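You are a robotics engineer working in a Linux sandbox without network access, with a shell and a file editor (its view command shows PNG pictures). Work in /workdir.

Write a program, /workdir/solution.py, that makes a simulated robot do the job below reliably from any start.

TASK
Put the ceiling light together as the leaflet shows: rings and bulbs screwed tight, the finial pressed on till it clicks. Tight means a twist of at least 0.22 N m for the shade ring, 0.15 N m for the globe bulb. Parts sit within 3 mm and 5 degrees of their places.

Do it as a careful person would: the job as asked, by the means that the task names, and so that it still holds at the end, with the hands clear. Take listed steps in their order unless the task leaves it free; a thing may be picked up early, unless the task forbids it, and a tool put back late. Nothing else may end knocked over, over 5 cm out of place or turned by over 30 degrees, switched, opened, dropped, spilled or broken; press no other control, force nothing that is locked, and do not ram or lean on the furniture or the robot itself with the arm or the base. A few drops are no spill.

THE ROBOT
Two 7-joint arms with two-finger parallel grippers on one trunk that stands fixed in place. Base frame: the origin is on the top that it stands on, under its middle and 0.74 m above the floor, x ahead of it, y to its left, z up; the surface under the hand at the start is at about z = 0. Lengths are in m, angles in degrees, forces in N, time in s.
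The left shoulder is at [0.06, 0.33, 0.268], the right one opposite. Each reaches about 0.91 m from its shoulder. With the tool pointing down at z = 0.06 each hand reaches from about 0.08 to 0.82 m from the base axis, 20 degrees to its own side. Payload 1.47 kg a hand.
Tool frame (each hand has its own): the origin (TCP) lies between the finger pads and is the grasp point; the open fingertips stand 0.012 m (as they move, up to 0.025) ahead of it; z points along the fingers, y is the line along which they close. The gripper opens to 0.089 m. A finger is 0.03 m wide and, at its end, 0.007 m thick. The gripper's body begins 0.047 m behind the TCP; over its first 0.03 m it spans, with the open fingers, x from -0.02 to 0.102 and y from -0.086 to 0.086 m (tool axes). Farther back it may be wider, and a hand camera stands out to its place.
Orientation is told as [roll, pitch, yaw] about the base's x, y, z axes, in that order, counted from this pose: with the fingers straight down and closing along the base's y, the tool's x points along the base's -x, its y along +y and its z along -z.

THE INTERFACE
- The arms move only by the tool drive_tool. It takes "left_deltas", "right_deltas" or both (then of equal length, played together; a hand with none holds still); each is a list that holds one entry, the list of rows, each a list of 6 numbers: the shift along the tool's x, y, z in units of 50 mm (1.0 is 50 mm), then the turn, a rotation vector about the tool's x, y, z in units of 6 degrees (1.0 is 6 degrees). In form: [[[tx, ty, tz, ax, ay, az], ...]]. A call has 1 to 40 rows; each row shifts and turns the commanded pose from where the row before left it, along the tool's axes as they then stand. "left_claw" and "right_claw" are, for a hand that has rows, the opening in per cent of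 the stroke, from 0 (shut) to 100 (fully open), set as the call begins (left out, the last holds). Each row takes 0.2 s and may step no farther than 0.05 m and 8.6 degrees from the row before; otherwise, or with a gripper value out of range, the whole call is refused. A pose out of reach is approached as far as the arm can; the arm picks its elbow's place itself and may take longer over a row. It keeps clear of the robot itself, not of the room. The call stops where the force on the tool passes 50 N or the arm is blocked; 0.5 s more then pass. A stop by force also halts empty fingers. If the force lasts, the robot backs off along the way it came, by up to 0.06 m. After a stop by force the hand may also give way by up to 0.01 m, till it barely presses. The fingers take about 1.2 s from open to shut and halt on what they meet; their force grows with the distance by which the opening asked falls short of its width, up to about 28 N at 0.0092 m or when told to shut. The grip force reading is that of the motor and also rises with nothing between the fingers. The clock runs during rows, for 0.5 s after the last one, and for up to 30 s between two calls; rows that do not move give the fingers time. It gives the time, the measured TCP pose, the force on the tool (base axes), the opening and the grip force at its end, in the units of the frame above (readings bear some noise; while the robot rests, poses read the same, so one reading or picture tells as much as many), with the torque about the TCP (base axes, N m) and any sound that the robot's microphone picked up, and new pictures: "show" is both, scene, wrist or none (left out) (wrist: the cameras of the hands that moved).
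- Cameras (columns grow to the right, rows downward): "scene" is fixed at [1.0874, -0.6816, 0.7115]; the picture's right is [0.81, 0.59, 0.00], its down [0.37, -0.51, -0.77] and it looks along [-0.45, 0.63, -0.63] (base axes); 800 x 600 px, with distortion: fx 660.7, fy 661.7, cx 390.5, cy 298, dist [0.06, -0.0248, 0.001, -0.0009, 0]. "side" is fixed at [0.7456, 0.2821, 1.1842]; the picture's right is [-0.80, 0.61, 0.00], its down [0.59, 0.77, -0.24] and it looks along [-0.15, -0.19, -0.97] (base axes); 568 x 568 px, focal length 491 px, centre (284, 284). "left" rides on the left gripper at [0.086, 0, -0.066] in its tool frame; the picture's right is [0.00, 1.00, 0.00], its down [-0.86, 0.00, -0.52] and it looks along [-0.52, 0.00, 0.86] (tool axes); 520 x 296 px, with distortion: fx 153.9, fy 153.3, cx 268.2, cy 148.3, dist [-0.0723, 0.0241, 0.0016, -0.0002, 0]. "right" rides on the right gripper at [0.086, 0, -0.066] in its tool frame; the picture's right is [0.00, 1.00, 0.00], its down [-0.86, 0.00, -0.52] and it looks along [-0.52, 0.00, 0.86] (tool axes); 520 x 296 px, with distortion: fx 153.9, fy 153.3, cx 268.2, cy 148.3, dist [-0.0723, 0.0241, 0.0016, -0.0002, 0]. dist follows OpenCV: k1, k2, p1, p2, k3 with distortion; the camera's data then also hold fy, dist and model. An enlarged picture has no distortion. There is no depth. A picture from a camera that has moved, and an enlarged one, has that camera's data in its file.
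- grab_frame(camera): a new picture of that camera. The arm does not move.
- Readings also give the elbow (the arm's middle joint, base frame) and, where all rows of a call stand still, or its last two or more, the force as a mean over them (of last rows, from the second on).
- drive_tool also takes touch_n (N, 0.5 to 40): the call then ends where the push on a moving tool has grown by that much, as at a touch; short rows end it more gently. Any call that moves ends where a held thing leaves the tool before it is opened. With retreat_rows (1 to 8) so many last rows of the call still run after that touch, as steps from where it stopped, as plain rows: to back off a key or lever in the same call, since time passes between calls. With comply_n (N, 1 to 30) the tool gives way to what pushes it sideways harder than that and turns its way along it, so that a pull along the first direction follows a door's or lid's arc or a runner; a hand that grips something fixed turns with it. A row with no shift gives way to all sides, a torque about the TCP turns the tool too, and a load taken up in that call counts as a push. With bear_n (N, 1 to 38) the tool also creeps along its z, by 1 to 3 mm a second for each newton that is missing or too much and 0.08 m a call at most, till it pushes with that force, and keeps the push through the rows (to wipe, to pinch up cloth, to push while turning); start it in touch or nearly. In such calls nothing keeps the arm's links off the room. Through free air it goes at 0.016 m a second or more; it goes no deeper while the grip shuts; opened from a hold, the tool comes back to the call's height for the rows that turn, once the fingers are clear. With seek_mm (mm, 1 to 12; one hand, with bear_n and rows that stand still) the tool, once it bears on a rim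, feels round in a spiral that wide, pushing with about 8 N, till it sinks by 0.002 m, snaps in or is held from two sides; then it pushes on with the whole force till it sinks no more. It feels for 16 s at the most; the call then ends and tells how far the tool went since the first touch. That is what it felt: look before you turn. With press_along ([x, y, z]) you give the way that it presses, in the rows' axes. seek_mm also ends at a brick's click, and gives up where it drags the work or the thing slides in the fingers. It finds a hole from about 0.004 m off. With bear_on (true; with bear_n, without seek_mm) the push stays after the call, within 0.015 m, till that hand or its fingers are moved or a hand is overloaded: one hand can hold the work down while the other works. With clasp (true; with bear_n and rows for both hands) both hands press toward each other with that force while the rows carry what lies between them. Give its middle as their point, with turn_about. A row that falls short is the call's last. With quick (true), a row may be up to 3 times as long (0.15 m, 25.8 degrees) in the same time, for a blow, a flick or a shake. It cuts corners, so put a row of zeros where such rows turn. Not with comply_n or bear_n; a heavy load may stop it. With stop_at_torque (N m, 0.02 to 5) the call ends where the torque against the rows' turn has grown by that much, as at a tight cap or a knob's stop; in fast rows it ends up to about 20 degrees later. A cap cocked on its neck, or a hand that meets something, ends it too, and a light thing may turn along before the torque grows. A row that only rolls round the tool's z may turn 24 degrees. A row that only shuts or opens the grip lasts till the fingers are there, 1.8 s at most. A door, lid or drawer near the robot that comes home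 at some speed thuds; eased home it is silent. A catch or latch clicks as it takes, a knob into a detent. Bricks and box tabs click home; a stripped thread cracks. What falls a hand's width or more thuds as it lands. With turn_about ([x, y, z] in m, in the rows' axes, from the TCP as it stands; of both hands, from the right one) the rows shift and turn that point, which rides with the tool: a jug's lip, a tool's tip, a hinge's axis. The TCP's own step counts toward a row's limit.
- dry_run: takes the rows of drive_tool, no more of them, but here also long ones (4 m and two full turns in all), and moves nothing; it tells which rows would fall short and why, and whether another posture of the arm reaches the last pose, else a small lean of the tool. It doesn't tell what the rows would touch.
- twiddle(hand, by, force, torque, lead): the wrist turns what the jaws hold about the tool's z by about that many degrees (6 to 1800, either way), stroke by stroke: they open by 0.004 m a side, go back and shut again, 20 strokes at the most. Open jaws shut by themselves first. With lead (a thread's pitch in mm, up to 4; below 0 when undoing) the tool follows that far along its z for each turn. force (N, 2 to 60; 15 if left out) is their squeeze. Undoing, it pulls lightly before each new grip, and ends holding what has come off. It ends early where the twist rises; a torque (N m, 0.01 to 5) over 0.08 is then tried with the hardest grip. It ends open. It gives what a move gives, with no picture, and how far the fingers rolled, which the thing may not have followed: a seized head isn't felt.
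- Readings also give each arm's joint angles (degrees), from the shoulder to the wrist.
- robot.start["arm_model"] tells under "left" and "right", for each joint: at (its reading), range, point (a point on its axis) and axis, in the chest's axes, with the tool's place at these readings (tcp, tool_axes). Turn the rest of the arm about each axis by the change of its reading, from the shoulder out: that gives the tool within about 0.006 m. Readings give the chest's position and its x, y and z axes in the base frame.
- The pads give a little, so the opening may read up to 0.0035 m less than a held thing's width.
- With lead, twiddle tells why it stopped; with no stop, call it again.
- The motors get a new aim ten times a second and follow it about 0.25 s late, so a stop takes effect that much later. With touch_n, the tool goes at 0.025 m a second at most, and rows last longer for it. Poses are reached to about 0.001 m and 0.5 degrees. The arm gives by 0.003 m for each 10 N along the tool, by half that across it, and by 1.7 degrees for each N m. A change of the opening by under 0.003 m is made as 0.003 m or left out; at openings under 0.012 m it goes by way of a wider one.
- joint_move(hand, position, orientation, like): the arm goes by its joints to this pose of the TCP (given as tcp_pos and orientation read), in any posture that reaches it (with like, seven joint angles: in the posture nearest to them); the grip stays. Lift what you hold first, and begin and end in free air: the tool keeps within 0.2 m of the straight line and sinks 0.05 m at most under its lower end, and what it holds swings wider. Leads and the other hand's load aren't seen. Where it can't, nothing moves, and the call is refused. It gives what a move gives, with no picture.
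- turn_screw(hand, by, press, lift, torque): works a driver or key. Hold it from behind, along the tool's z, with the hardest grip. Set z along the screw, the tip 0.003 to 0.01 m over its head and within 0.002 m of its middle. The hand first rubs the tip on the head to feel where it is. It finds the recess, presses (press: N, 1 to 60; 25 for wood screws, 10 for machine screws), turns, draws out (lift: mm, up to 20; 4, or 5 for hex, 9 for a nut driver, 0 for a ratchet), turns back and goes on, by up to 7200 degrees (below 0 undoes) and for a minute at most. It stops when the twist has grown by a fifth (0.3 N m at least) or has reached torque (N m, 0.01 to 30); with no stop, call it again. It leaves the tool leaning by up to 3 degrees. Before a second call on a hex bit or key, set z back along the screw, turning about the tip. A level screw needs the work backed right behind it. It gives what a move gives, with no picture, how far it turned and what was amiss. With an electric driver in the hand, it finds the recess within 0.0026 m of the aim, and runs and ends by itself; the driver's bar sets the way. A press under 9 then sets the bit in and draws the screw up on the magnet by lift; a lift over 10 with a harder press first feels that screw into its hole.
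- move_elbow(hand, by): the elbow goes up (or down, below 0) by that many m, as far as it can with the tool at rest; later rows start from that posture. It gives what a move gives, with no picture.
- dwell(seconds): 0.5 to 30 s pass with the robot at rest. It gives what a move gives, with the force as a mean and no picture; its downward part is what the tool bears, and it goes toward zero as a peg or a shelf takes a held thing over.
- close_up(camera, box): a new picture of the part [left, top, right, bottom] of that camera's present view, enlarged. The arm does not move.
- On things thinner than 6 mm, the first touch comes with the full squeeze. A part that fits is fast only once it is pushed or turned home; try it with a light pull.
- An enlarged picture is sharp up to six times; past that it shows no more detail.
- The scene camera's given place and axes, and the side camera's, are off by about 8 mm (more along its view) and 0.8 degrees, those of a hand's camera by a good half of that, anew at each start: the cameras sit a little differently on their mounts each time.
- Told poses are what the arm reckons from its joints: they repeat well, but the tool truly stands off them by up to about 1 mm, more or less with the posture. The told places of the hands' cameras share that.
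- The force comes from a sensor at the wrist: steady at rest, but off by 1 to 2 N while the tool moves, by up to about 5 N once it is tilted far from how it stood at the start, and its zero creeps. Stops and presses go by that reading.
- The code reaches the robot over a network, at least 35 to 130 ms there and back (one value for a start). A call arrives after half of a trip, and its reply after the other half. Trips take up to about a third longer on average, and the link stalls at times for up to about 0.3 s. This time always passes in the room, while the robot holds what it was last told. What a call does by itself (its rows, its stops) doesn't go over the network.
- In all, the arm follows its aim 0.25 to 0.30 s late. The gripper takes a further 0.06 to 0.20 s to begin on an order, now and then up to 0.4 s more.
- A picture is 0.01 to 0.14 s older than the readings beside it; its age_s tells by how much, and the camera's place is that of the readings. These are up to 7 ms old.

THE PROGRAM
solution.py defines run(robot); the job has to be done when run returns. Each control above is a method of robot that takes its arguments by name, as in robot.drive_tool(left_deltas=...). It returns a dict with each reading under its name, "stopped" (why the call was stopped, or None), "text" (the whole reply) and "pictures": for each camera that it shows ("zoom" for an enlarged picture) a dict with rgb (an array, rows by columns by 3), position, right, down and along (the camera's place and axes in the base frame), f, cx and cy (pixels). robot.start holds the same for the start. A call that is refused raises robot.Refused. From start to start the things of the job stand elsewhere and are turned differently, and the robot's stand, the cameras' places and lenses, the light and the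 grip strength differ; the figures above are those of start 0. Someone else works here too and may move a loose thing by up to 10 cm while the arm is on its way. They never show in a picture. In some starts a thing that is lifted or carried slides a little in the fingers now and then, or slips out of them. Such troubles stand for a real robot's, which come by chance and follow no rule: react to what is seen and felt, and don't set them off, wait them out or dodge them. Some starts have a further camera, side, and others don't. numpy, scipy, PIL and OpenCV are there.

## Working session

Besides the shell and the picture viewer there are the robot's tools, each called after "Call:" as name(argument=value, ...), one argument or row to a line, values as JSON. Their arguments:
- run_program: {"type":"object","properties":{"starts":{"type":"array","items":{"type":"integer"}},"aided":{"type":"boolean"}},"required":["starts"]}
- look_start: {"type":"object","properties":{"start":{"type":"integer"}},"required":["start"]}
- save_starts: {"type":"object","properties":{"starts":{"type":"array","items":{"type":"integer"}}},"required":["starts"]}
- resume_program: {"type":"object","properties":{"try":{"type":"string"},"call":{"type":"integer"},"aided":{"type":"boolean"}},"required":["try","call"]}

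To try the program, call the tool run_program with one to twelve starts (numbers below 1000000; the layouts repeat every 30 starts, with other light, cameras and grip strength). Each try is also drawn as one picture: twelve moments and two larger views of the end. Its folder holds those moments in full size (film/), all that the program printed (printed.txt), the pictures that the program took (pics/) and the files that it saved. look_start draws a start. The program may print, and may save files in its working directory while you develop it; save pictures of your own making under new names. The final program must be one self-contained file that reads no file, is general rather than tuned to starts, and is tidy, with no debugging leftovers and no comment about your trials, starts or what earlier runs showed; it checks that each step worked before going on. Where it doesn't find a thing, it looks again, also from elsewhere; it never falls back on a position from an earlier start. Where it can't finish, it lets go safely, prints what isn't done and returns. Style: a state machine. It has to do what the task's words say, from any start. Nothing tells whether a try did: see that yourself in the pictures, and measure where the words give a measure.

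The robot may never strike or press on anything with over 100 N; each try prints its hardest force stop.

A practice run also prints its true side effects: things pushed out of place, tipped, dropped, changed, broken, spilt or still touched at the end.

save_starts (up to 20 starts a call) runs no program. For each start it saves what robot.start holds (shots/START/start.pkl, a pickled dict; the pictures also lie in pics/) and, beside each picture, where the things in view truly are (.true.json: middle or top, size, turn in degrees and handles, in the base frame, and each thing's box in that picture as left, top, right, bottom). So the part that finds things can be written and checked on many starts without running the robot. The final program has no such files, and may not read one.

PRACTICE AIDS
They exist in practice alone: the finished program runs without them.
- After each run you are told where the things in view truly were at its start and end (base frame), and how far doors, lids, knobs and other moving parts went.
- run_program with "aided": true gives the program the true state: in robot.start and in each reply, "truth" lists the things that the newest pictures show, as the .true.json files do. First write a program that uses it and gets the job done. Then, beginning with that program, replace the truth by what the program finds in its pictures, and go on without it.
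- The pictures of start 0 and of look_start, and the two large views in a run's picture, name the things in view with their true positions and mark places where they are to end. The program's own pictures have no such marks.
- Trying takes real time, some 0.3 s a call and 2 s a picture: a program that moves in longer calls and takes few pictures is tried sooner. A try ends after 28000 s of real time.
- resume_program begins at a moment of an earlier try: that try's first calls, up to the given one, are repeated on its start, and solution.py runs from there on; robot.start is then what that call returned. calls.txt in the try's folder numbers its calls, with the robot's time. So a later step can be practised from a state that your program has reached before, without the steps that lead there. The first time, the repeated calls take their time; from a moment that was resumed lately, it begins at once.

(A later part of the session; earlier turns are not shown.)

```bash
cd /workdir && cat src/40_kinematics.py src/50_rig.py src/60_planner.py
```

```text
# ---------------------------------------------------------------- the arms

TOOL_DOWN = np.diag([-1.0, 1.0, -1.0])
FULL_OPENING = 0.089
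UPPER_ARM, FOREARM = Block((110, 110, 350), ROBOT), Block((100, 100, 400), ROBOT)


def tool_axes(yaw, pitch=0.0, roll=0.0):
    return Rotation.from_euler("xyz", [roll, pitch, yaw], degrees=True).as_matrix() @ TOOL_DOWN


class Kinematics:
    """Joint angles to poses and back, for one arm."""

    def __init__(self, model, chest):
        self.rest = np.array(model["at"], float)
        self.low, self.high = np.array(model["range"], float).T
        self.points, self.axes = np.array(model["point"]) + chest, unit(model["axis"])
        self.tool = Pose(np.array(model["tcp"]) + chest,
                         Rotation.from_matrix(np.array(model["tool_axes"]).T).as_matrix())

    def forward(self, joints):
        """The tool's pose, and each joint's point and axis."""
        p, R = np.zeros(3), np.eye(3)
        points, axes = np.empty((7, 3)), np.empty((7, 3))
        for k, angle in enumerate(np.radians(joints - self.rest)):
            points[k], axes[k] = p + R @ self.points[k], R @ self.axes[k]
            R = R @ turn(self.axes[k] * angle)
            p = points[k] - R @ self.points[k]
        return Pose(p, R) * self.tool, points, axes

    def solve(self, goal, seed=(20, 10, 0, 110, 0, 60, 0), margin=8.0):
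        """Joint angles near seed that reach goal without twisting the upper arm further, or None."""
        joints, free = np.array(seed, float), [0, 1, 3, 4, 5, 6]
        for _ in range(30):
            tool, points, axes = self.forward(joints)
            error = np.concatenate([goal.p - tool.p, 0.3 * cv2.Rodrigues(goal.R @ tool.R.T)[0][:, 0]])
            if norm(error) < 2e-4:
                joints[6] = (joints[6] + 180) % 360 - 180
                inside = (joints > self.low + margin).all() and (joints < self.high - margin).all()
                return joints if inside else None
            jacobian = np.concatenate([np.cross(axes, tool.p - points), 0.3 * axes], 1)[free].T
            step = np.degrees(np.linalg.solve(jacobian.T @ jacobian + 1e-4 * np.eye(6), jacobian.T @ error))
            joints[free] += step * min(1.0, 35 / abs(step).max())
        return None

    def roll_left(self, joints, way=1):
        """How many degrees the wrist can still roll about the fingers: forward, or back with way -1."""
        return max(self.high[6] - 14 - way * np.sign(self.axes[6] @ self.tool.axis) * joints[6], 0.0)

    def limbs(self, joints):
        """The upper arm and the forearm."""
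        _, (_, shoulder, _, elbow, wrist, _, _), _ = self.forward(joints)
        return [Body(shape, Pose(start, aligning(UP, end - start)))
                for shape, start, end in ((UPPER_ARM, shoulder, elbow), (FOREARM, elbow, wrist))]


def finger_reach(width):
    """How far the fingertips stand ahead of the TCP at this opening."""
    return np.sqrt(0.055 ** 2 - (width / 2 - 0.009) ** 2) - 0.030


def box(x, y, z, frame=Pose()):
    """A piece of the robot that spans these ranges (mm)."""
    return Body(Block([abs(b - a) for a, b in (x, y, z)], ROBOT),
                frame * Pose(np.array([np.mean(x), np.mean(y), min(z)]) * MM))


@functools.cache
def hand_boxes(width):
    """The hand with its camera, in the tool's frame."""
    tip, half = finger_reach(width) / MM, width / MM / 2
    knuckle = 62 + 0.54 * half
    fingers = [box((-15, 15), (side * half, side * (half + thick)), (tip - back, tip - front))
               for side in (-1, 1) for thick, front, back in ((7, 0, 22), (12, 22, 52), (27, 44, 66))]
    return fingers + [
        box((-20, 20), (-knuckle, knuckle), (-80, -50)),
        box((-37, 37), (-50, 50), (-150, -70)),
        box((-60, -33), (-20, 20), (-130, -80)),
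        box((-50, 50), (-50, 50), (-260, -150)),
        box((37, 100), (-10, 10), (-140, -90)),
        box((-15, 15), (-15, 15), (-30, 0), Pose([0.086, 0, -0.066], spin([0, 1, 0], -31.2)))]


@functools.cache
def hand_corners(width):
    return np.concatenate([piece.skin(1.0) for piece in hand_boxes(width)])


class Arm:
    """One arm. aim is its commanded pose, from which drive_tool counts its rows."""

    def __init__(self, rig, side):
        self.rig, self.side, self.sign = rig, side, 1 if side == "left" else -1
        self.model = Kinematics(rig.readings["arm_model"][side], np.array(rig.readings["chest position"]))
        self.camera_mount = self.pose.inverse() * camera_pose(rig.readings["pictures"][side])
        self.aim = self.pose
        self.lookout = Pose([0.5, 0.48 * self.sign, 0.3], tool_axes(270 * self.sign))

    def reading(self, name):
        return np.array(self.rig.readings[f"{self.side}_{name}"], float)

    @property
    def pose(self):
        return Pose(self.reading("tcp_pos"), tool_axes(*self.reading("orientation")[::-1]))

    @property
    def joints(self):
        return self.reading("joint angles")

    @property
    def width(self):
        return float(np.clip(self.reading("grip_width"), 0, FULL_OPENING))

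    def _play(self, rows, goal, opening=None, **options):
        """Play rows of shifts (m) and turns (degrees) that lead to goal. Gives the reason for a stop, if any."""
        if opening is not None:
            options[f"{self.side}_claw"] = float(np.clip(100 * opening / FULL_OPENING, 0, 100))
        rows, stopped = (np.array(rows) / np.repeat([0.05, 6.0], 3)).tolist(), None
        while rows and not stopped:
            stopped = self.rig.call("drive_tool", **{f"{self.side}_deltas": [rows[:40]]}, **options)["stopped"]
            rows = rows[40:]
        self._note_aim(goal, stopped or "bear_n" in options)
        return stopped

    def _note_aim(self, goal, astray):
        there = norm(self.pose.p - goal.p) < 0.0012 and self.pose.degrees_to(goal) < 0.8
        self.aim = goal if there and not astray else self.pose

    def follow(self, legs, rest=0, **options):
        """Go in straight lines; each leg is a pose and the length of its rows."""
        rows, start = [], self.aim
        for goal, step in legs:
            count = int(max(norm(goal.p - start.p) / step, start.degrees_to(goal) / 8)) + 1
            poses = [start.toward(goal, k / count) for k in range(count + 1)]
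            moves = [before.inverse() * after for before, after in zip(poses, poses[1:])]
            rows += [[*move.p, *np.degrees(rotvec_of(move.R))] for move in moves]
            start = goal
        return self._play(rows + [[0.0] * 6] * rest, start, **options)

    def move(self, goal, step=0.03, **options):
        """Go straight to a pose through free air and come to rest there."""
        for _ in range(3):
            stopped = self.follow([(goal, step)], rest=1, **options)
            if stopped:
                raise Setback(stopped)
            if self.aim is goal:
                return
        if norm(self.pose.p - goal.p) > 0.003:
            raise Setback("the hand fell short of its pose")

    def hold(self, rows=1, **options):
        return self._play([[0.0] * 6] * rows, self.aim, **options)

    def twist(self, degrees, about=Pose(), step=23.0, rest=0, **options):
        """Turn about the z axis of a frame that rides with the tool."""
        count = int(abs(degrees) / (step if about.axis[2] == 1 else min(step, 8.4))) + 1
        rows = [[0, 0, 0, *(about.axis * degrees / count)]] * count + [[0.0] * 6] * rest
        if about.p.any():
            options["turn_about"] = about.p.tolist()
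        return self._play(rows, self.aim * Pose().turned(spin(about.axis, degrees), about.p), **options)

    def fly(self, goal, joints):
        orientation = Rotation.from_matrix(goal.R @ TOOL_DOWN).as_euler("xyz", degrees=True)
        stopped = self.rig.call("joint_move", hand=self.side, position=goal.p.tolist(),
                                orientation=orientation.tolist(), like=joints.tolist())["stopped"]
        self._note_aim(goal, stopped)
        if stopped:
            raise Setback(stopped)

    def holds(self, kind):
        return max(kind.width - 0.005, 0.0015) < self.width < kind.width + 0.004

    def bodies(self):
        return [piece.within(self.pose) for piece in hand_boxes(self.width)] + self.model.limbs(self.joints)


class Rig:
    """The robot, with its latest readings and the sounds that it has heard."""

    def __init__(self, robot):
        self.robot, self.readings, self.sounds = robot, robot.start, []
        pictures = robot.start["pictures"]
        self.cameras = {name: Camera(name, pictures[name]) for name in ("left", "right", "scene")}
        self.scene_pose = camera_pose(pictures["scene"])
        self.arms = [Arm(self, side) for side in ("left", "right")]

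    def call(self, control, **arguments):
        reply = getattr(self.robot, control)(**arguments)
        if "left_tcp_pos" in reply:
            self.readings = reply
        self.sounds += [line for line in reply["text"].splitlines() if line.startswith("heard")]
        return reply

    def heard(self, *words):
        return any(word in sound for word in words for sound in self.sounds)

    def _view(self, camera, corners):
        picture = self.call("close_up", camera=camera.name, box=[int(k) for k in np.ravel(corners)])["pictures"]["zoom"]
        return View(camera, picture, [body for arm in self.arms for body in arm.bodies()])

    def overview(self):
        return self._view(self.cameras["scene"], [(0, 0), self.cameras["scene"].size])

    def look_down(self, arm):
        """A wide view of what lies ahead of a hand's fingers."""
        camera = self.cameras[arm.side]
        return self._view(camera, camera.size * [(0.2, 0), (0.82, 0.62)])

    def look_at(self, point, radius, arm=None):
        """An enlarged view of a ball of space, from that arm's hand or else from the scene camera."""
        camera = self.cameras[arm.side if arm else "scene"]
        local = (arm.pose * arm.camera_mount if arm else self.scene_pose).inward(point)
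        local = local + radius * np.concatenate([np.eye(3)[:2], -np.eye(3)[:2]]) @ aligning(UP, local).T
        flat = np.clip(local / np.maximum(local[:, 2:], 0.01), [-1.6, -1, 1], [1.6, 1, 1])
        pixels = cv2.projectPoints(flat, np.zeros(3), np.zeros(3), camera.matrix, camera.distortion)[0][:, 0]
        low = np.clip(pixels.min(0), 0, camera.size - 40)
        return self._view(camera, [low, np.clip(pixels.max(0), low + 40, camera.size)])


# ---------------------------------------------------------------- planning

TRAVEL_HEIGHT = 0.17
TOP_GRIP = 0.012
STRAIGHT = 8.0

Pick = collections.namedtuple("Pick", "cost arm part tool opening")
Place = collections.namedtuple("Place", "cost post tool")


def clearance(points, pieces):
    """The least distance from these points to these boxes."""
    beyond = [np.maximum(abs(piece.pose.inward(points) - piece.shape.half * UP) - piece.shape.half, 0)
              for piece in pieces]
    return float(np.sqrt((np.concatenate(beyond) ** 2).sum(1).min(initial=1.0)))


def crowding(gap):
    """The cost of passing this close to something."""
    return np.inf if gap < 0.0015 else (max(0.012 - gap, 0) / 0.005) ** 2


def aloft(tool, load=None):
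    """This pose, raised till the hand and its load are above everything on the bench."""
    points = np.concatenate([hand_corners(0.02), hand_corners(FULL_OPENING)] + ([load.skin(0.005)] if load else []))
    return tool.shifted(max(TRAVEL_HEIGHT - tool.outward(points)[:, 2].min(), 0) * UP)


def slant(load):
    """The angle between the fingers and the axis of the part in them."""
    return 180 - load.tilt


def rim_grasps(shade):
    for bearing, flip in itertools.product(range(0, 360, 15), (0, 180)):
        wall = shade.pose * Pose(R=spin(UP, bearing)) * Pose([0, 0.0651, 0.03], tool_axes(0, roll=-15) @ spin(UP, flip))
        yield 0.0, wall.shifted((0.011 - finger_reach(SHADE.width)) * wall.axis)


def grasp_attitudes(part):
    """Yields costs and tool axes with which a part can be taken across its waist."""
    if part.tilt < 35:
        upright = aligning(UP, part.pose.axis) if part.tilt > 4 else np.eye(3)
        for yaw, lean in itertools.product(range(0, 360, 15), (0, -20, 20)):
            yield abs(lean) / 5, upright @ tool_axes(yaw, lean)
        return
    ends = (0, 180) if part.shape.two_ended else (0,)
    skews = (0, -18, 18, -36, 36) if part.shape is BULB else (0,)
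    for end, skew, lean, roll, flip in itertools.product(ends, skews, range(0, 61, 10), (0, -18, 18), (0, 180)):
        axes = tool_axes(bearing_of(part.pose.axis) + end + skew, lean) @ spin(UP, flip)
        yield (lean / 45) ** 2 + (skew / 30) ** 2 + (roll / 16) ** 2, spin(part.pose.axis, roll) @ axes


def as_held(part, tool):
    """The part in the tool's frame; of a two-ended one, the end that points away from the hand is its foot."""
    load = part.within(tool.inverse())
    return load.nudged(0.0, np.pi * load.pose.R[:, 0]) if part.shape.two_ended and load.tilt < 90 else load


class Planner:
    """Finds grasps, placings and ways for one arm, while the other waits at its lookout."""

    def __init__(self, world, arm, without=()):
        self.world, self.arm = world, arm
        idle = next(other for other in arm.rig.arms if other is not arm)
        bodies = [body for body in world.bodies() if body not in without and body.shape is not WORK_BOARD.shape]
        bodies += [piece.within(idle.lookout) for piece in hand_boxes(FULL_OPENING)]
        bodies += idle.model.limbs(idle.model.solve(idle.lookout))
        self.points = np.concatenate([body.skin(0.005 if isinstance(body.shape, Lathe) else 0.012) for body in bodies])

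    def room(self, tool, *widths):
        """How far the hand keeps from everything, at each of these openings; 0 if it meets the bench."""
        if min(self.world.headroom(tool.outward(hand_corners(width)), 0.002) for width in widths) < 0.001:
            return 0.0
        local = tool.inward(self.points)
        local = local[(local[:, 2] < 0.05) & (abs(local[:, 1]) < 0.11) & (abs(local[:, 0] - 0.025) < 0.11)]
        return min(0.025, *(clearance(local, hand_boxes(width)) for width in widths))

    def strain(self, tool, load=None):
        """The cost of the arm's postures on the way down to this pose."""
        low = self.arm.model.solve(tool)
        high = None if low is None else self.arm.model.solve(aloft(tool, load))
        if high is None or abs(high - low).max() > 50 or clearance(self.points, self.arm.model.limbs(low)) < 0.015:
            return np.inf
        stretched, folded = max(50 - min(low[3], high[3]), 0) / 20, max(low[3] - 150, 0) / 15
        straight_wrist = max(25 - min(abs(low[5]), abs(high[5])), 0) / 10
        across = max(-self.arm.sign * (tool.p[1] - self.world.frame.p[1]), -0.1) / 0.1
        return stretched ** 2 + folded ** 2 + straight_wrist ** 2 + across + 1 + abs(high - self.arm.joints).max() / 400

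    def grasps(self, part):
        """Yields costs and tool poses that hold a part with the fingertips off the bench."""
        if part.shape is SHADE:
            yield from rim_grasps(part)
            return
        width, reach = part.shape.width, finger_reach(part.shape.width)
        for cost, axes in grasp_attitudes(part):
            load = as_held(part, Pose(R=axes))
            waist = axes @ load.point(part.shape.waist)
            tool = Pose(waist - (TOP_GRIP if part.tilt < 35 else reach - 0.014) * axes[:, 2], axes)
            tool = tool.shifted(max(0.002 - self.world.headroom(tool.outward(hand_corners(width)), 0.002), 0) * UP)
            x, _, z = tool.inward(waist)
            bite = min(0.015 - abs(x), reach - z)
            if bite > 0.004:
                yield cost + (slant(load) / 45) ** 2 + (max(0.008 - bite, 0) / 0.003) ** 2, tool

    def picks(self, part, shunned):
        """Yields the ways to pick up a part, roughly the best first."""
        width, options = part.shape.width, []
        for cost, tool in self.grasps(part):
            cost += 5 * sum(norm(tool.p - bad.p) < 0.015 and tool.degrees_to(bad) < 25 for bad in shunned)
            for play, extra in ((0.01, 1.2), (0.02, 0)):
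                price = cost + extra + crowding(self.room(tool, width, width + play))
                if not np.isfinite(price):
                    break
                options.append(Pick(price, self.arm, part, tool, width + play))
        for pick in sorted(options, key=lambda pick: pick.cost):
            above = [pick.tool.shifted(height * UP) for height in (0.015, 0.03, 0.05, 0.08)]
            if min(self.room(tool, pick.opening) for tool in above) > 0.0015:
                cost = pick.cost + self.strain(pick.tool, as_held(part, pick.tool))
                if np.isfinite(cost):
                    yield pick._replace(cost=cost)

    def best_pick(self, part, shunned):
        """The best way to pick up a part from which it can also be fitted, or None."""
        found, costs = [], {}
        for pick in sorted(itertools.islice(self.picks(part, shunned), 40), key=lambda pick: pick.cost):
            load = as_held(part, pick.tool)
            attitude = tuple(np.round(load.pose.axis, 1))
            if attitude not in costs:
                place = self.best_place(load, self.world.open_posts(part.shape))
                costs[attitude] = place.cost if place else np.inf
            found.append(pick._replace(cost=pick.cost + costs[attitude]))
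            if np.isfinite(list(costs.values())).sum() > 3:
                break
        return cheapest(found)

    def best_place(self, load, posts):
        """The best way to set the part in the hand onto one of these posts, or None."""
        kind, model, options = load.shape, self.arm.model, []
        for post, angle in itertools.product(posts, range(0, 360, 15)):
            foot = post.within(self.world.frame).point(kind.home + kind.thread)
            tool = Pose(foot, spin(UP, angle)) * load.pose.inverse()
            cost = crowding(self.room(tool, kind.width, kind.width + 0.012))
            if np.isfinite(cost):
                cost += self.strain(tool, load)
            if np.isfinite(cost) and kind.pitch:
                cost += 600 / (model.roll_left(model.solve(tool)) + 10) if slant(load) < STRAIGHT else 6
            options.append(Place(cost, post, tool))
        return cheapest(options)

    def stand_over(self, point, shunned=()):
        """An easy pose with the fingers pointing down at this point."""
        tools = [Pose(point, tool_axes(yaw)) for yaw in range(0, 360, 30)]
        return min(tools, key=lambda tool: self.strain(tool) + sum(tool.degrees_to(bad) < 80 for bad in shunned))

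    def route(self, start, end, load, depth=3):
        """The postures between these two by which the arm keeps clear of everything."""
        model, gaps, heights = self.arm.model, [], []
        for joints in np.linspace(start, end, 3 + int(abs(end - start).max() / 8)):
            tool = model.forward(joints)[0]
            pieces = model.limbs(joints) + ([bounds(load).within(tool)] if load else [])
            gaps.append(min(self.room(tool, self.arm.width), clearance(self.points, pieces)))
            heights.append(tool.p[2])
        if min(gaps) >= min(0.015, gaps[0], gaps[-1]) and min(heights) > min(heights[0], heights[-1]) - 0.035:
            return []
        middle = (start + end) / 2
        tool = model.forward(middle)[0]
        via = model.solve(tool.at_height(max(tool.p[2], heights[0], heights[-1]) + 0.03), middle, margin=1)
        if via is None or not depth:
            raise Setback("there is no clear way for the arm")
        return self.route(start, via, load, depth - 1) + [via] + self.route(via, end, load, depth - 1)


def cheapest(options):
    return min((option for option in options if option and np.isfinite(option.cost)),
               key=lambda option: option.cost, default=None)


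def bounds(part):
    size = np.array([2 * part.shape.radius, 2 * part.shape.radius, part.shape.height]) / MM
    return Body(Block(size, ROBOT), part.pose)
```

```bash
cd /workdir && cat src/70_job.py
```

```text
# ---------------------------------------------------------------- the job

# Where the left hand stands to look: x and y from the lamp, its height and its yaw. The right hand mirrors them.
LAMP_STANDS = ((0.01, -0.02, 0.21, 295), (-0.01, 0.02, 0.25, 120))
SIDE_STANDS = ((-0.02, 0.22, 0.3, 100),)
SEARCH_STANDS = ((-0.1, 0.42, 0.27, 200), (0.08, 0.36, 0.27, 150), (0.08, 0.1, 0.27, 200), (-0.1, 0.12, 0.28, 160))
EASIEST_FIRST = (SHADE, BULB, SLEEVE, RING, TUBE, FINIAL)
SETBACKS_ALLOWED = 10


class State(enum.Enum):
    SURVEY = "survey"
    CHOOSE = "choose"
    SEARCH = "search"
    APPROACH = "approach"
    GRASP = "grasp"
    CARRY = "carry"
    INSERT = "insert"
    SCREW = "screw"
    RELEASE = "release"
    PRESS = "press"
    CHECK = "check"
    RECOVER = "recover"
    FINISH = "finish"
    DONE = "done"


class Job:
    """The state machine: each state is a method that gives the next state or raises a Setback."""

    def __init__(self, robot):
        self.rig, self.world = Rig(robot), World()
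        self.arm = self.rig.arms[0]
        self.surveyed = False
        self.kind = self.pick = self.place = None
        self.load = None
        self.fastened = False
        self.setbacks, self.shunned = [], []

    def run(self):
        state = State.SURVEY
        while state is not State.DONE:
            try:
                state = getattr(self, state.value)()
            except (Setback, self.rig.robot.Refused) as trouble:
                self.setbacks.append(f"{state.value}: {trouble}")
                state = State.RECOVER if len(self.setbacks) < SETBACKS_ALLOWED else State.FINISH

    # -------- moves and looks that the states share

    def rise(self):
        goal = aloft(self.arm.aim, self.load)
        if goal.p[2] > self.arm.aim.p[2] + 0.003:
            stopped = self.arm.follow([(self.arm.aim.toward(goal, 0.25), 0.01), (goal, 0.03)], rest=1)
            if stopped:
                raise Setback(stopped)

    def travel(self, goal):
        if norm(self.arm.pose.p - goal.p) < 0.003 and self.arm.pose.degrees_to(goal) < 2:
            return
        joints = self.arm.model.solve(goal)
        if joints is None:
            raise Setback("a pose is out of reach")
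        self.rise()
        for via in Planner(self.world, self.arm).route(self.arm.joints, joints, self.load):
            self.arm.fly(self.arm.model.forward(via)[0], via)
        self.arm.fly(goal, joints)

    def use(self, arm):
        """Work with this arm from now on, with the other one out of the way."""
        if arm is not self.arm:
            self.travel(self.arm.lookout)
            self.arm = arm

    def look_from(self, pose):
        self.travel(pose)
        self.arm.hold(opening=FULL_OPENING)
        return self.rig.look_down(self.arm)

    def tour(self, stands, further=0):
        poses = [Pose(self.world.frame.at_height(0).p + [x, y * self.arm.sign, z],
                      tool_axes((yaw + further) * self.arm.sign)) for x, y, z, yaw in stands]
        return [self.look_from(pose) for pose in poses if self.arm.model.solve(pose) is not None]

    def look_over_bench(self):
        return [self.rig.look_at(self.world.frame.p + [-0.02, y, 0], 0.21) for y in (0, -0.37, 0.37)]

    def look_at_lamp(self, part):
        """Views of a part at the lamp, all made to agree with the hand's camera about the lamp's place."""
        middle = self.world.frame.p + 0.05 * UP
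        views = [self.rig.look_at(part.middle, part.shape.reach + 0.015, self.arm),
                 self.rig.look_at(middle, 0.14), self.rig.look_at(middle, 0.14, self.arm)]
        if self.world.register(views, [part]) < 0.4:
            raise Setback("the lamp doesn't show where it stood")
        return views[:2]

    def measure_load(self, views=None):
        """Measure how the part sits in the fingers."""
        if not self.arm.holds(self.kind):
            raise Setback(f"the {self.kind.name} is not in the fingers")
        part = self.load.within(self.arm.pose)
        views = views or [self.rig.look_at(part.middle, self.kind.reach + 0.015, self.arm)]
        views[0].slack = 1e-5
        part, fit = max((refine(part, views, self.world.bodies(), reaches, shift=0.003, swing=0.1)
                         for reaches in ((3, 2, 1, 0.7), (12, 8, 5, 3, 2, 1, 0.7))), key=lambda found: found[1].support)
        if fit.support < 0.3:
            raise Setback(f"the {self.kind.name} doesn't show in the fingers")
        self.load = part.within(self.arm.pose.inverse())

    @property
    def post(self):
        return self.place.post.within(self.world.frame)

    @property
    def height(self):
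        """The height of the held part's foot over its post's foot."""
        return self.load.within(self.arm.pose).pose.p[2] - self.post.pose.p[2]

    def over_post(self, height):
        """The tool's pose that holds the part upright on its post's axis, with its foot at this height."""
        axes = aligning(self.arm.aim.R @ self.load.pose.axis, UP) @ self.arm.aim.R
        return Pose(self.post.point(height) - axes @ self.load.pose.p, axes)

    def downward(self):
        return (self.arm.aim.R.T @ -UP).tolist()

    def plan_place(self, posts):
        self.place = Planner(self.world, self.arm).best_place(self.load, posts)
        if not self.place:
            raise Setback(f"there is no room to fit the {self.kind.name} as it is held")

    def let_go(self):
        self.load = None
        self.arm.hold(opening=self.arm.width + 0.012)
        self.rise()

    def put_back(self):
        """Set the held part down where it was taken, or leave it on its post if it is on one."""
        if not self.world.post_under(self.load.within(self.arm.pose)):
            self.travel(aloft(self.pick.tool, self.load))
            self.arm.follow([(self.pick.tool, 0.005)], touch_n=4)
        self.let_go()

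    # -------- the states

    def survey(self):
        """Find the lamp, calibrate the cameras on it, and find the leaflet and the parts."""
        further, views, near = -20 * len(self.setbacks), [], []
        for self.arm in self.rig.arms:
            views.append(self.look_from(self.arm.lookout.shifted([0, -0.02 * self.arm.sign * len(self.setbacks), 0])))
        overview = self.rig.overview()
        inward = [self.rig.look_at([*SHARED_AREA.mean(0), 0], 0.25, arm) for arm in self.rig.arms]
        if not self.world.spot_lamp([overview] + inward):
            raise Setback("the canopy doesn't show")
        bench = self.look_over_bench()
        for arm in self.rig.arms:
            self.use(arm)
            near += self.tour(LAMP_STANDS, further)
            views += self.tour(SIDE_STANDS)
        if not self.world.calibrate(near + bench[:1]):
            raise Setback("the canopy can't be measured")
        self.world.find_leaflet([overview] + inward + near)
        for kind in EASIEST_FIRST:
            self.world.discover(kind, views + near + bench)
        self.surveyed = True
        return State.SEARCH if any(map(self.world.missing, LEAFLET_ORDER)) else State.CHOOSE

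    def search(self):
        """Look for the missing parts from other places."""
        for arm in sorted(self.rig.arms, key=lambda arm: arm is not self.arm):
            if any(map(self.world.missing, LEAFLET_ORDER)):
                self.use(arm)
                views = self.tour(SEARCH_STANDS[::-1], 25 * (len(self.setbacks) % 4)) + [self.look_from(arm.lookout)]
                views += self.look_over_bench()
                for kind in EASIEST_FIRST:
                    self.world.discover(kind, views)
        if self.kind and not self.world.loose_parts(self.kind):
            raise Setback(f"no {self.kind.name} is to be seen")
        return State.CHOOSE

    def choose(self):
        """Choose the next part in the leaflet's order, the hand and the grasp."""
        self.kind = next(filter(self.world.open_posts, LEAFLET_ORDER), None)
        if not self.kind:
            return State.FINISH
        parts = self.world.loose_parts(self.kind)
        if not parts:
            return State.SEARCH
        parts = [part for part in parts if self.world.headroom(part.skin(0.005)) > 0.012] or parts
        for ignored in ([], self.world.loose):
            self.pick = cheapest(Planner(self.world, arm, ignored + [part]).best_pick(part, self.shunned)
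                                 for part in parts for arm in self.rig.arms
                                 if arm.sign * (part.middle - self.world.frame.p)[1] > -0.16)
            if self.pick:
                return State.APPROACH
        raise Setback(f"no {self.kind.name} lies so that it can be taken")

    def approach(self):
        """Bring the hand just over the part, and see on the way whether the part is still there."""
        self.use(self.pick.arm)
        self.travel(aloft(self.pick.tool))
        self.arm.hold(opening=self.pick.opening)
        part = self.pick.part
        around = [self.rig.look_at(part.middle, 0.15, arm) for arm in (self.arm, None)]
        self.world.review([other for other in self.world.loose
                           if other is not part and norm(other.middle - part.middle) < 0.15], around)
        self.aim_at_part(around[1:])
        tips = self.pick.tool.outward(hand_corners(self.pick.opening))[:, 2].min()
        self.arm.move(self.pick.tool.shifted((self.pick.part.skin(0.005)[:, 2].max() + 0.02 - tips) * UP))
        self.aim_at_part([self.rig.look_at(part.middle, 0.1)])
        return State.GRASP

    def aim_at_part(self, further_views):
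        """Measure the chosen part closely and adapt the grasp to it."""
        before = self.pick.part
        close = self.rig.look_at(before.middle, self.kind.reach + 0.02, self.arm)
        close.slack = 1e-5
        part = self.world.follow(before, [close] + further_views)
        if part and norm(part.middle - before.middle) < 0.008:
            planner = Planner(self.world, self.arm, [part])
            tool = min((tool for _, tool in planner.grasps(part)), key=self.pick.tool.degrees_to, default=None)
            if tool and tool.degrees_to(self.pick.tool) < 12:
                self.pick = self.pick._replace(part=part, tool=tool)
                return
        raise Setback(f"the {self.kind.name} doesn't lie as it did")

    def grasp(self):
        """Go down around the part, shut the fingers and lift it."""
        part, tool = self.pick.part, self.pick.tool
        self.shunned.append(tool)
        self.arm.follow([(tool.at_height(self.arm.aim.p[2]), 0.004), (tool, 0.004)], touch_n=4)
        if self.arm.pose.p[2] > tool.p[2] + 0.003:
            raise Setback("the fingers met something on their way down")
        self.arm.hold(opening=0)
        self.world.loose.remove(part)
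        if not self.arm.holds(self.kind):
            self.arm.hold(opening=self.pick.opening)
            raise Setback(f"the fingers didn't close on the {self.kind.name}")
        self.load, self.fastened = as_held(part, self.arm.pose), False
        post = self.world.post_under(part)
        if post and self.kind.pitch:
            self.place = Place(0, post, tool)
            self.measure_load(self.look_at_lamp(part))
            self.arm.follow([(self.over_post(self.height), 0.002)])
            return State.SCREW
        self.rise()
        return State.CARRY

    def carry(self):
        """Bring the part over its post and line it up by what the cameras show of both."""
        self.rise()
        self.measure_load()
        self.plan_place(self.world.open_posts(self.kind))
        self.travel(aloft(self.place.tool, self.load))
        mouth = self.post.shape.height
        self.arm.move(self.over_post(mouth + 0.02))
        self.measure_load(self.look_at_lamp(self.load.within(self.arm.pose)))
        self.arm.move(self.over_post(mouth + 0.005), step=0.006)
        return State.INSERT

    def insert(self):
        """Lower the part onto its post, feeling for the way in if it catches."""
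        self.rig.sounds.clear()
        mouth, rest = self.post.shape.height, self.kind.home + self.kind.thread
        for feel in (4, 6, None):
            stages = [(mouth - 0.005, 0.002), (rest + 0.004, 0.005), (rest - 0.003, 0.0015)]
            self.arm.follow([(self.arm.aim.shifted((height - self.height) * UP), step)
                             for height, step in stages if height < self.height] or [(self.arm.aim, 1)], touch_n=4)
            if feel and self.height > rest + 0.003:
                self.arm.hold(2, bear_n=7, seek_mm=feel, press_along=self.downward())
            if not self.arm.holds(self.kind):
                raise Setback(f"the {self.kind.name} left the fingers")
            if self.height < rest + 0.003:
                return State.SCREW if self.kind.pitch and slant(self.load) < STRAIGHT else State.RELEASE
        raise Setback(f"the {self.kind.name} doesn't go onto its post")

    def screw(self):
        """Turn the part stroke by stroke till it resists, then tighten it to its twist."""
        arm, kind, height = self.arm, self.kind, self.height
        about = Pose(self.load.point(kind.waist), aligning(UP, -self.load.pose.axis))
        to_turn = 360 * (kind.thread / kind.pitch + 2)
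        while to_turn > 0:
            stroke, before, slack_twist = arm.model.roll_left(arm.joints), arm.pose.p[2], arm.reading("ft_torque")[2]
            if stroke and arm.twist(stroke, about, step=16, bear_n=4, stop_at_torque=0.4 * kind.twist + 0.01):
                self.fastened = self.tighten(about, slack_twist)
            if self.fastened:
                break
            height, to_turn = max(height + arm.pose.p[2] - before, kind.home), to_turn - max(stroke, 60)
            arm.hold(opening=kind.width + 0.01)
            arm.move(Pose(self.post.point(height + kind.waist + TOP_GRIP), aligning(arm.aim.axis, -UP) @ arm.aim.R))
            arm.twist(-arm.model.roll_left(arm.joints, -1))
            arm.hold(opening=0)
            about = Pose()
            if not arm.holds(kind):
                raise Setback(f"the fingers lost the {kind.name}")
        return State.RELEASE

    def tighten(self, about, slack_twist):
        """Turn on in small steps till the wrist feels the twist that the part needs."""
        twist, step = 0.0, 2.0
        for _ in range(16):
            self.arm.twist(step, about, rest=2)
            twist = self.arm.reading("ft_torque")[2] - slack_twist
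            if twist >= self.kind.twist:
                return True
        return False

    def release(self):
        self.let_go()
        if self.kind is FINIAL:
            self.fastened = self.rig.heard("snap", "click")
        return State.CHECK

    def press(self):
        """Press the finial home with the shut fingertips."""
        tip = self.kind.home + self.kind.height + finger_reach(0)
        self.travel(Planner(self.world, self.arm).stand_over(self.post.point(tip + 0.03)))
        self.look_at_lamp(self.kind.at_home(self.post))
        self.arm.hold(opening=0)
        self.arm.move(Pose(self.post.point(tip + 0.014), self.arm.aim.R))
        self.arm.follow([(self.arm.aim.shifted(-0.018 * UP), 0.002)], touch_n=4)
        for force in (16, 28, 38):
            if not self.rig.heard("snap", "click"):
                self.arm.hold(8, bear_n=force)
        self.fastened = self.rig.heard("snap", "click")
        self.rise()
        self.arm.hold(opening=FULL_OPENING)
        return State.CHECK

    def check(self):
        """See whether the part sits in its place."""
        home = self.kind.at_home(self.post)
        guess = home if self.fastened else home.within(Pose(self.kind.thread * UP))
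        for last in (False, True):
            views = self.look_at_lamp(guess)
            home = self.kind.at_home(self.post)
            part, fit = refine(guess, views, self.world.bodies(), shift=0.003, swing=0.1)
            in_place = fit.support > 0.3 and norm(part.middle - home.middle) < 0.003 and part.tilt < 5
            if in_place and (self.fastened or not (self.kind.pitch or self.kind is FINIAL)):
                self.world.fitted[self.kind, self.place.post] = self.kind.at_home(self.place.post)
                self.setbacks, self.shunned = [], []
                return State.CHOOSE
            if last or fit.support > 0.5 and not self.fastened and self.world.post_under(part):
                break
            self.travel(Planner(self.world, self.arm).stand_over(self.post.point(0.19), [self.arm.pose]))
        self.setbacks.append(f"check: the {self.kind.name} isn't home yet")
        if len(self.setbacks) >= SETBACKS_ALLOWED:
            return State.FINISH
        if self.kind is FINIAL and self.world.post_under(part):
            return State.PRESS
        if fit.support > 0.3:
            self.world.loose.append(part)
        return State.CHOOSE

    def recover(self):
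        """After a setback, try again with the part in the hand, or free the hand and see how things lie."""
        self.rig.call("dwell", seconds=1.5)
        self.arm.aim = self.arm.pose
        if not self.surveyed:
            return State.SURVEY
        if self.load and self.arm.width > 0.0015:
            on_post = self.world.post_under(self.load.within(self.arm.pose))
            if len(self.setbacks) % 3 and self.arm.holds(self.kind) and not on_post:
                return State.CARRY
            self.put_back()
        self.load = None
        self.rise()
        if self.kind and self.world.missing(self.kind):
            self.arm.move(self.arm.aim.shifted(0.04 * UP), opening=FULL_OPENING)
            below = self.arm.pose.at_height(0.02).p
            self.world.discover(self.kind, [self.rig.look_at(below, 0.2, arm) for arm in (self.arm, None)])
        return State.CHOOSE

    def finish(self):
        """Let go of anything held, take the hands away and tell how the job stands."""
        for step in (lambda: self.load and self.put_back(), lambda: self.travel(self.arm.lookout)):
            try:
                step()
            except (Setback, self.rig.robot.Refused) as trouble:
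                self.setbacks.append(f"finish: {trouble}")
        left = [f"{len(self.world.open_posts(kind))} x {kind.name}" for kind in LEAFLET_ORDER
                if self.world.open_posts(kind)]
        print(f"Not fitted: {', '.join(left)}. Last trouble: {self.setbacks[-1]}" if left else "The light is put together.")
        return State.DONE


def run(robot):
    Job(robot).run()
```

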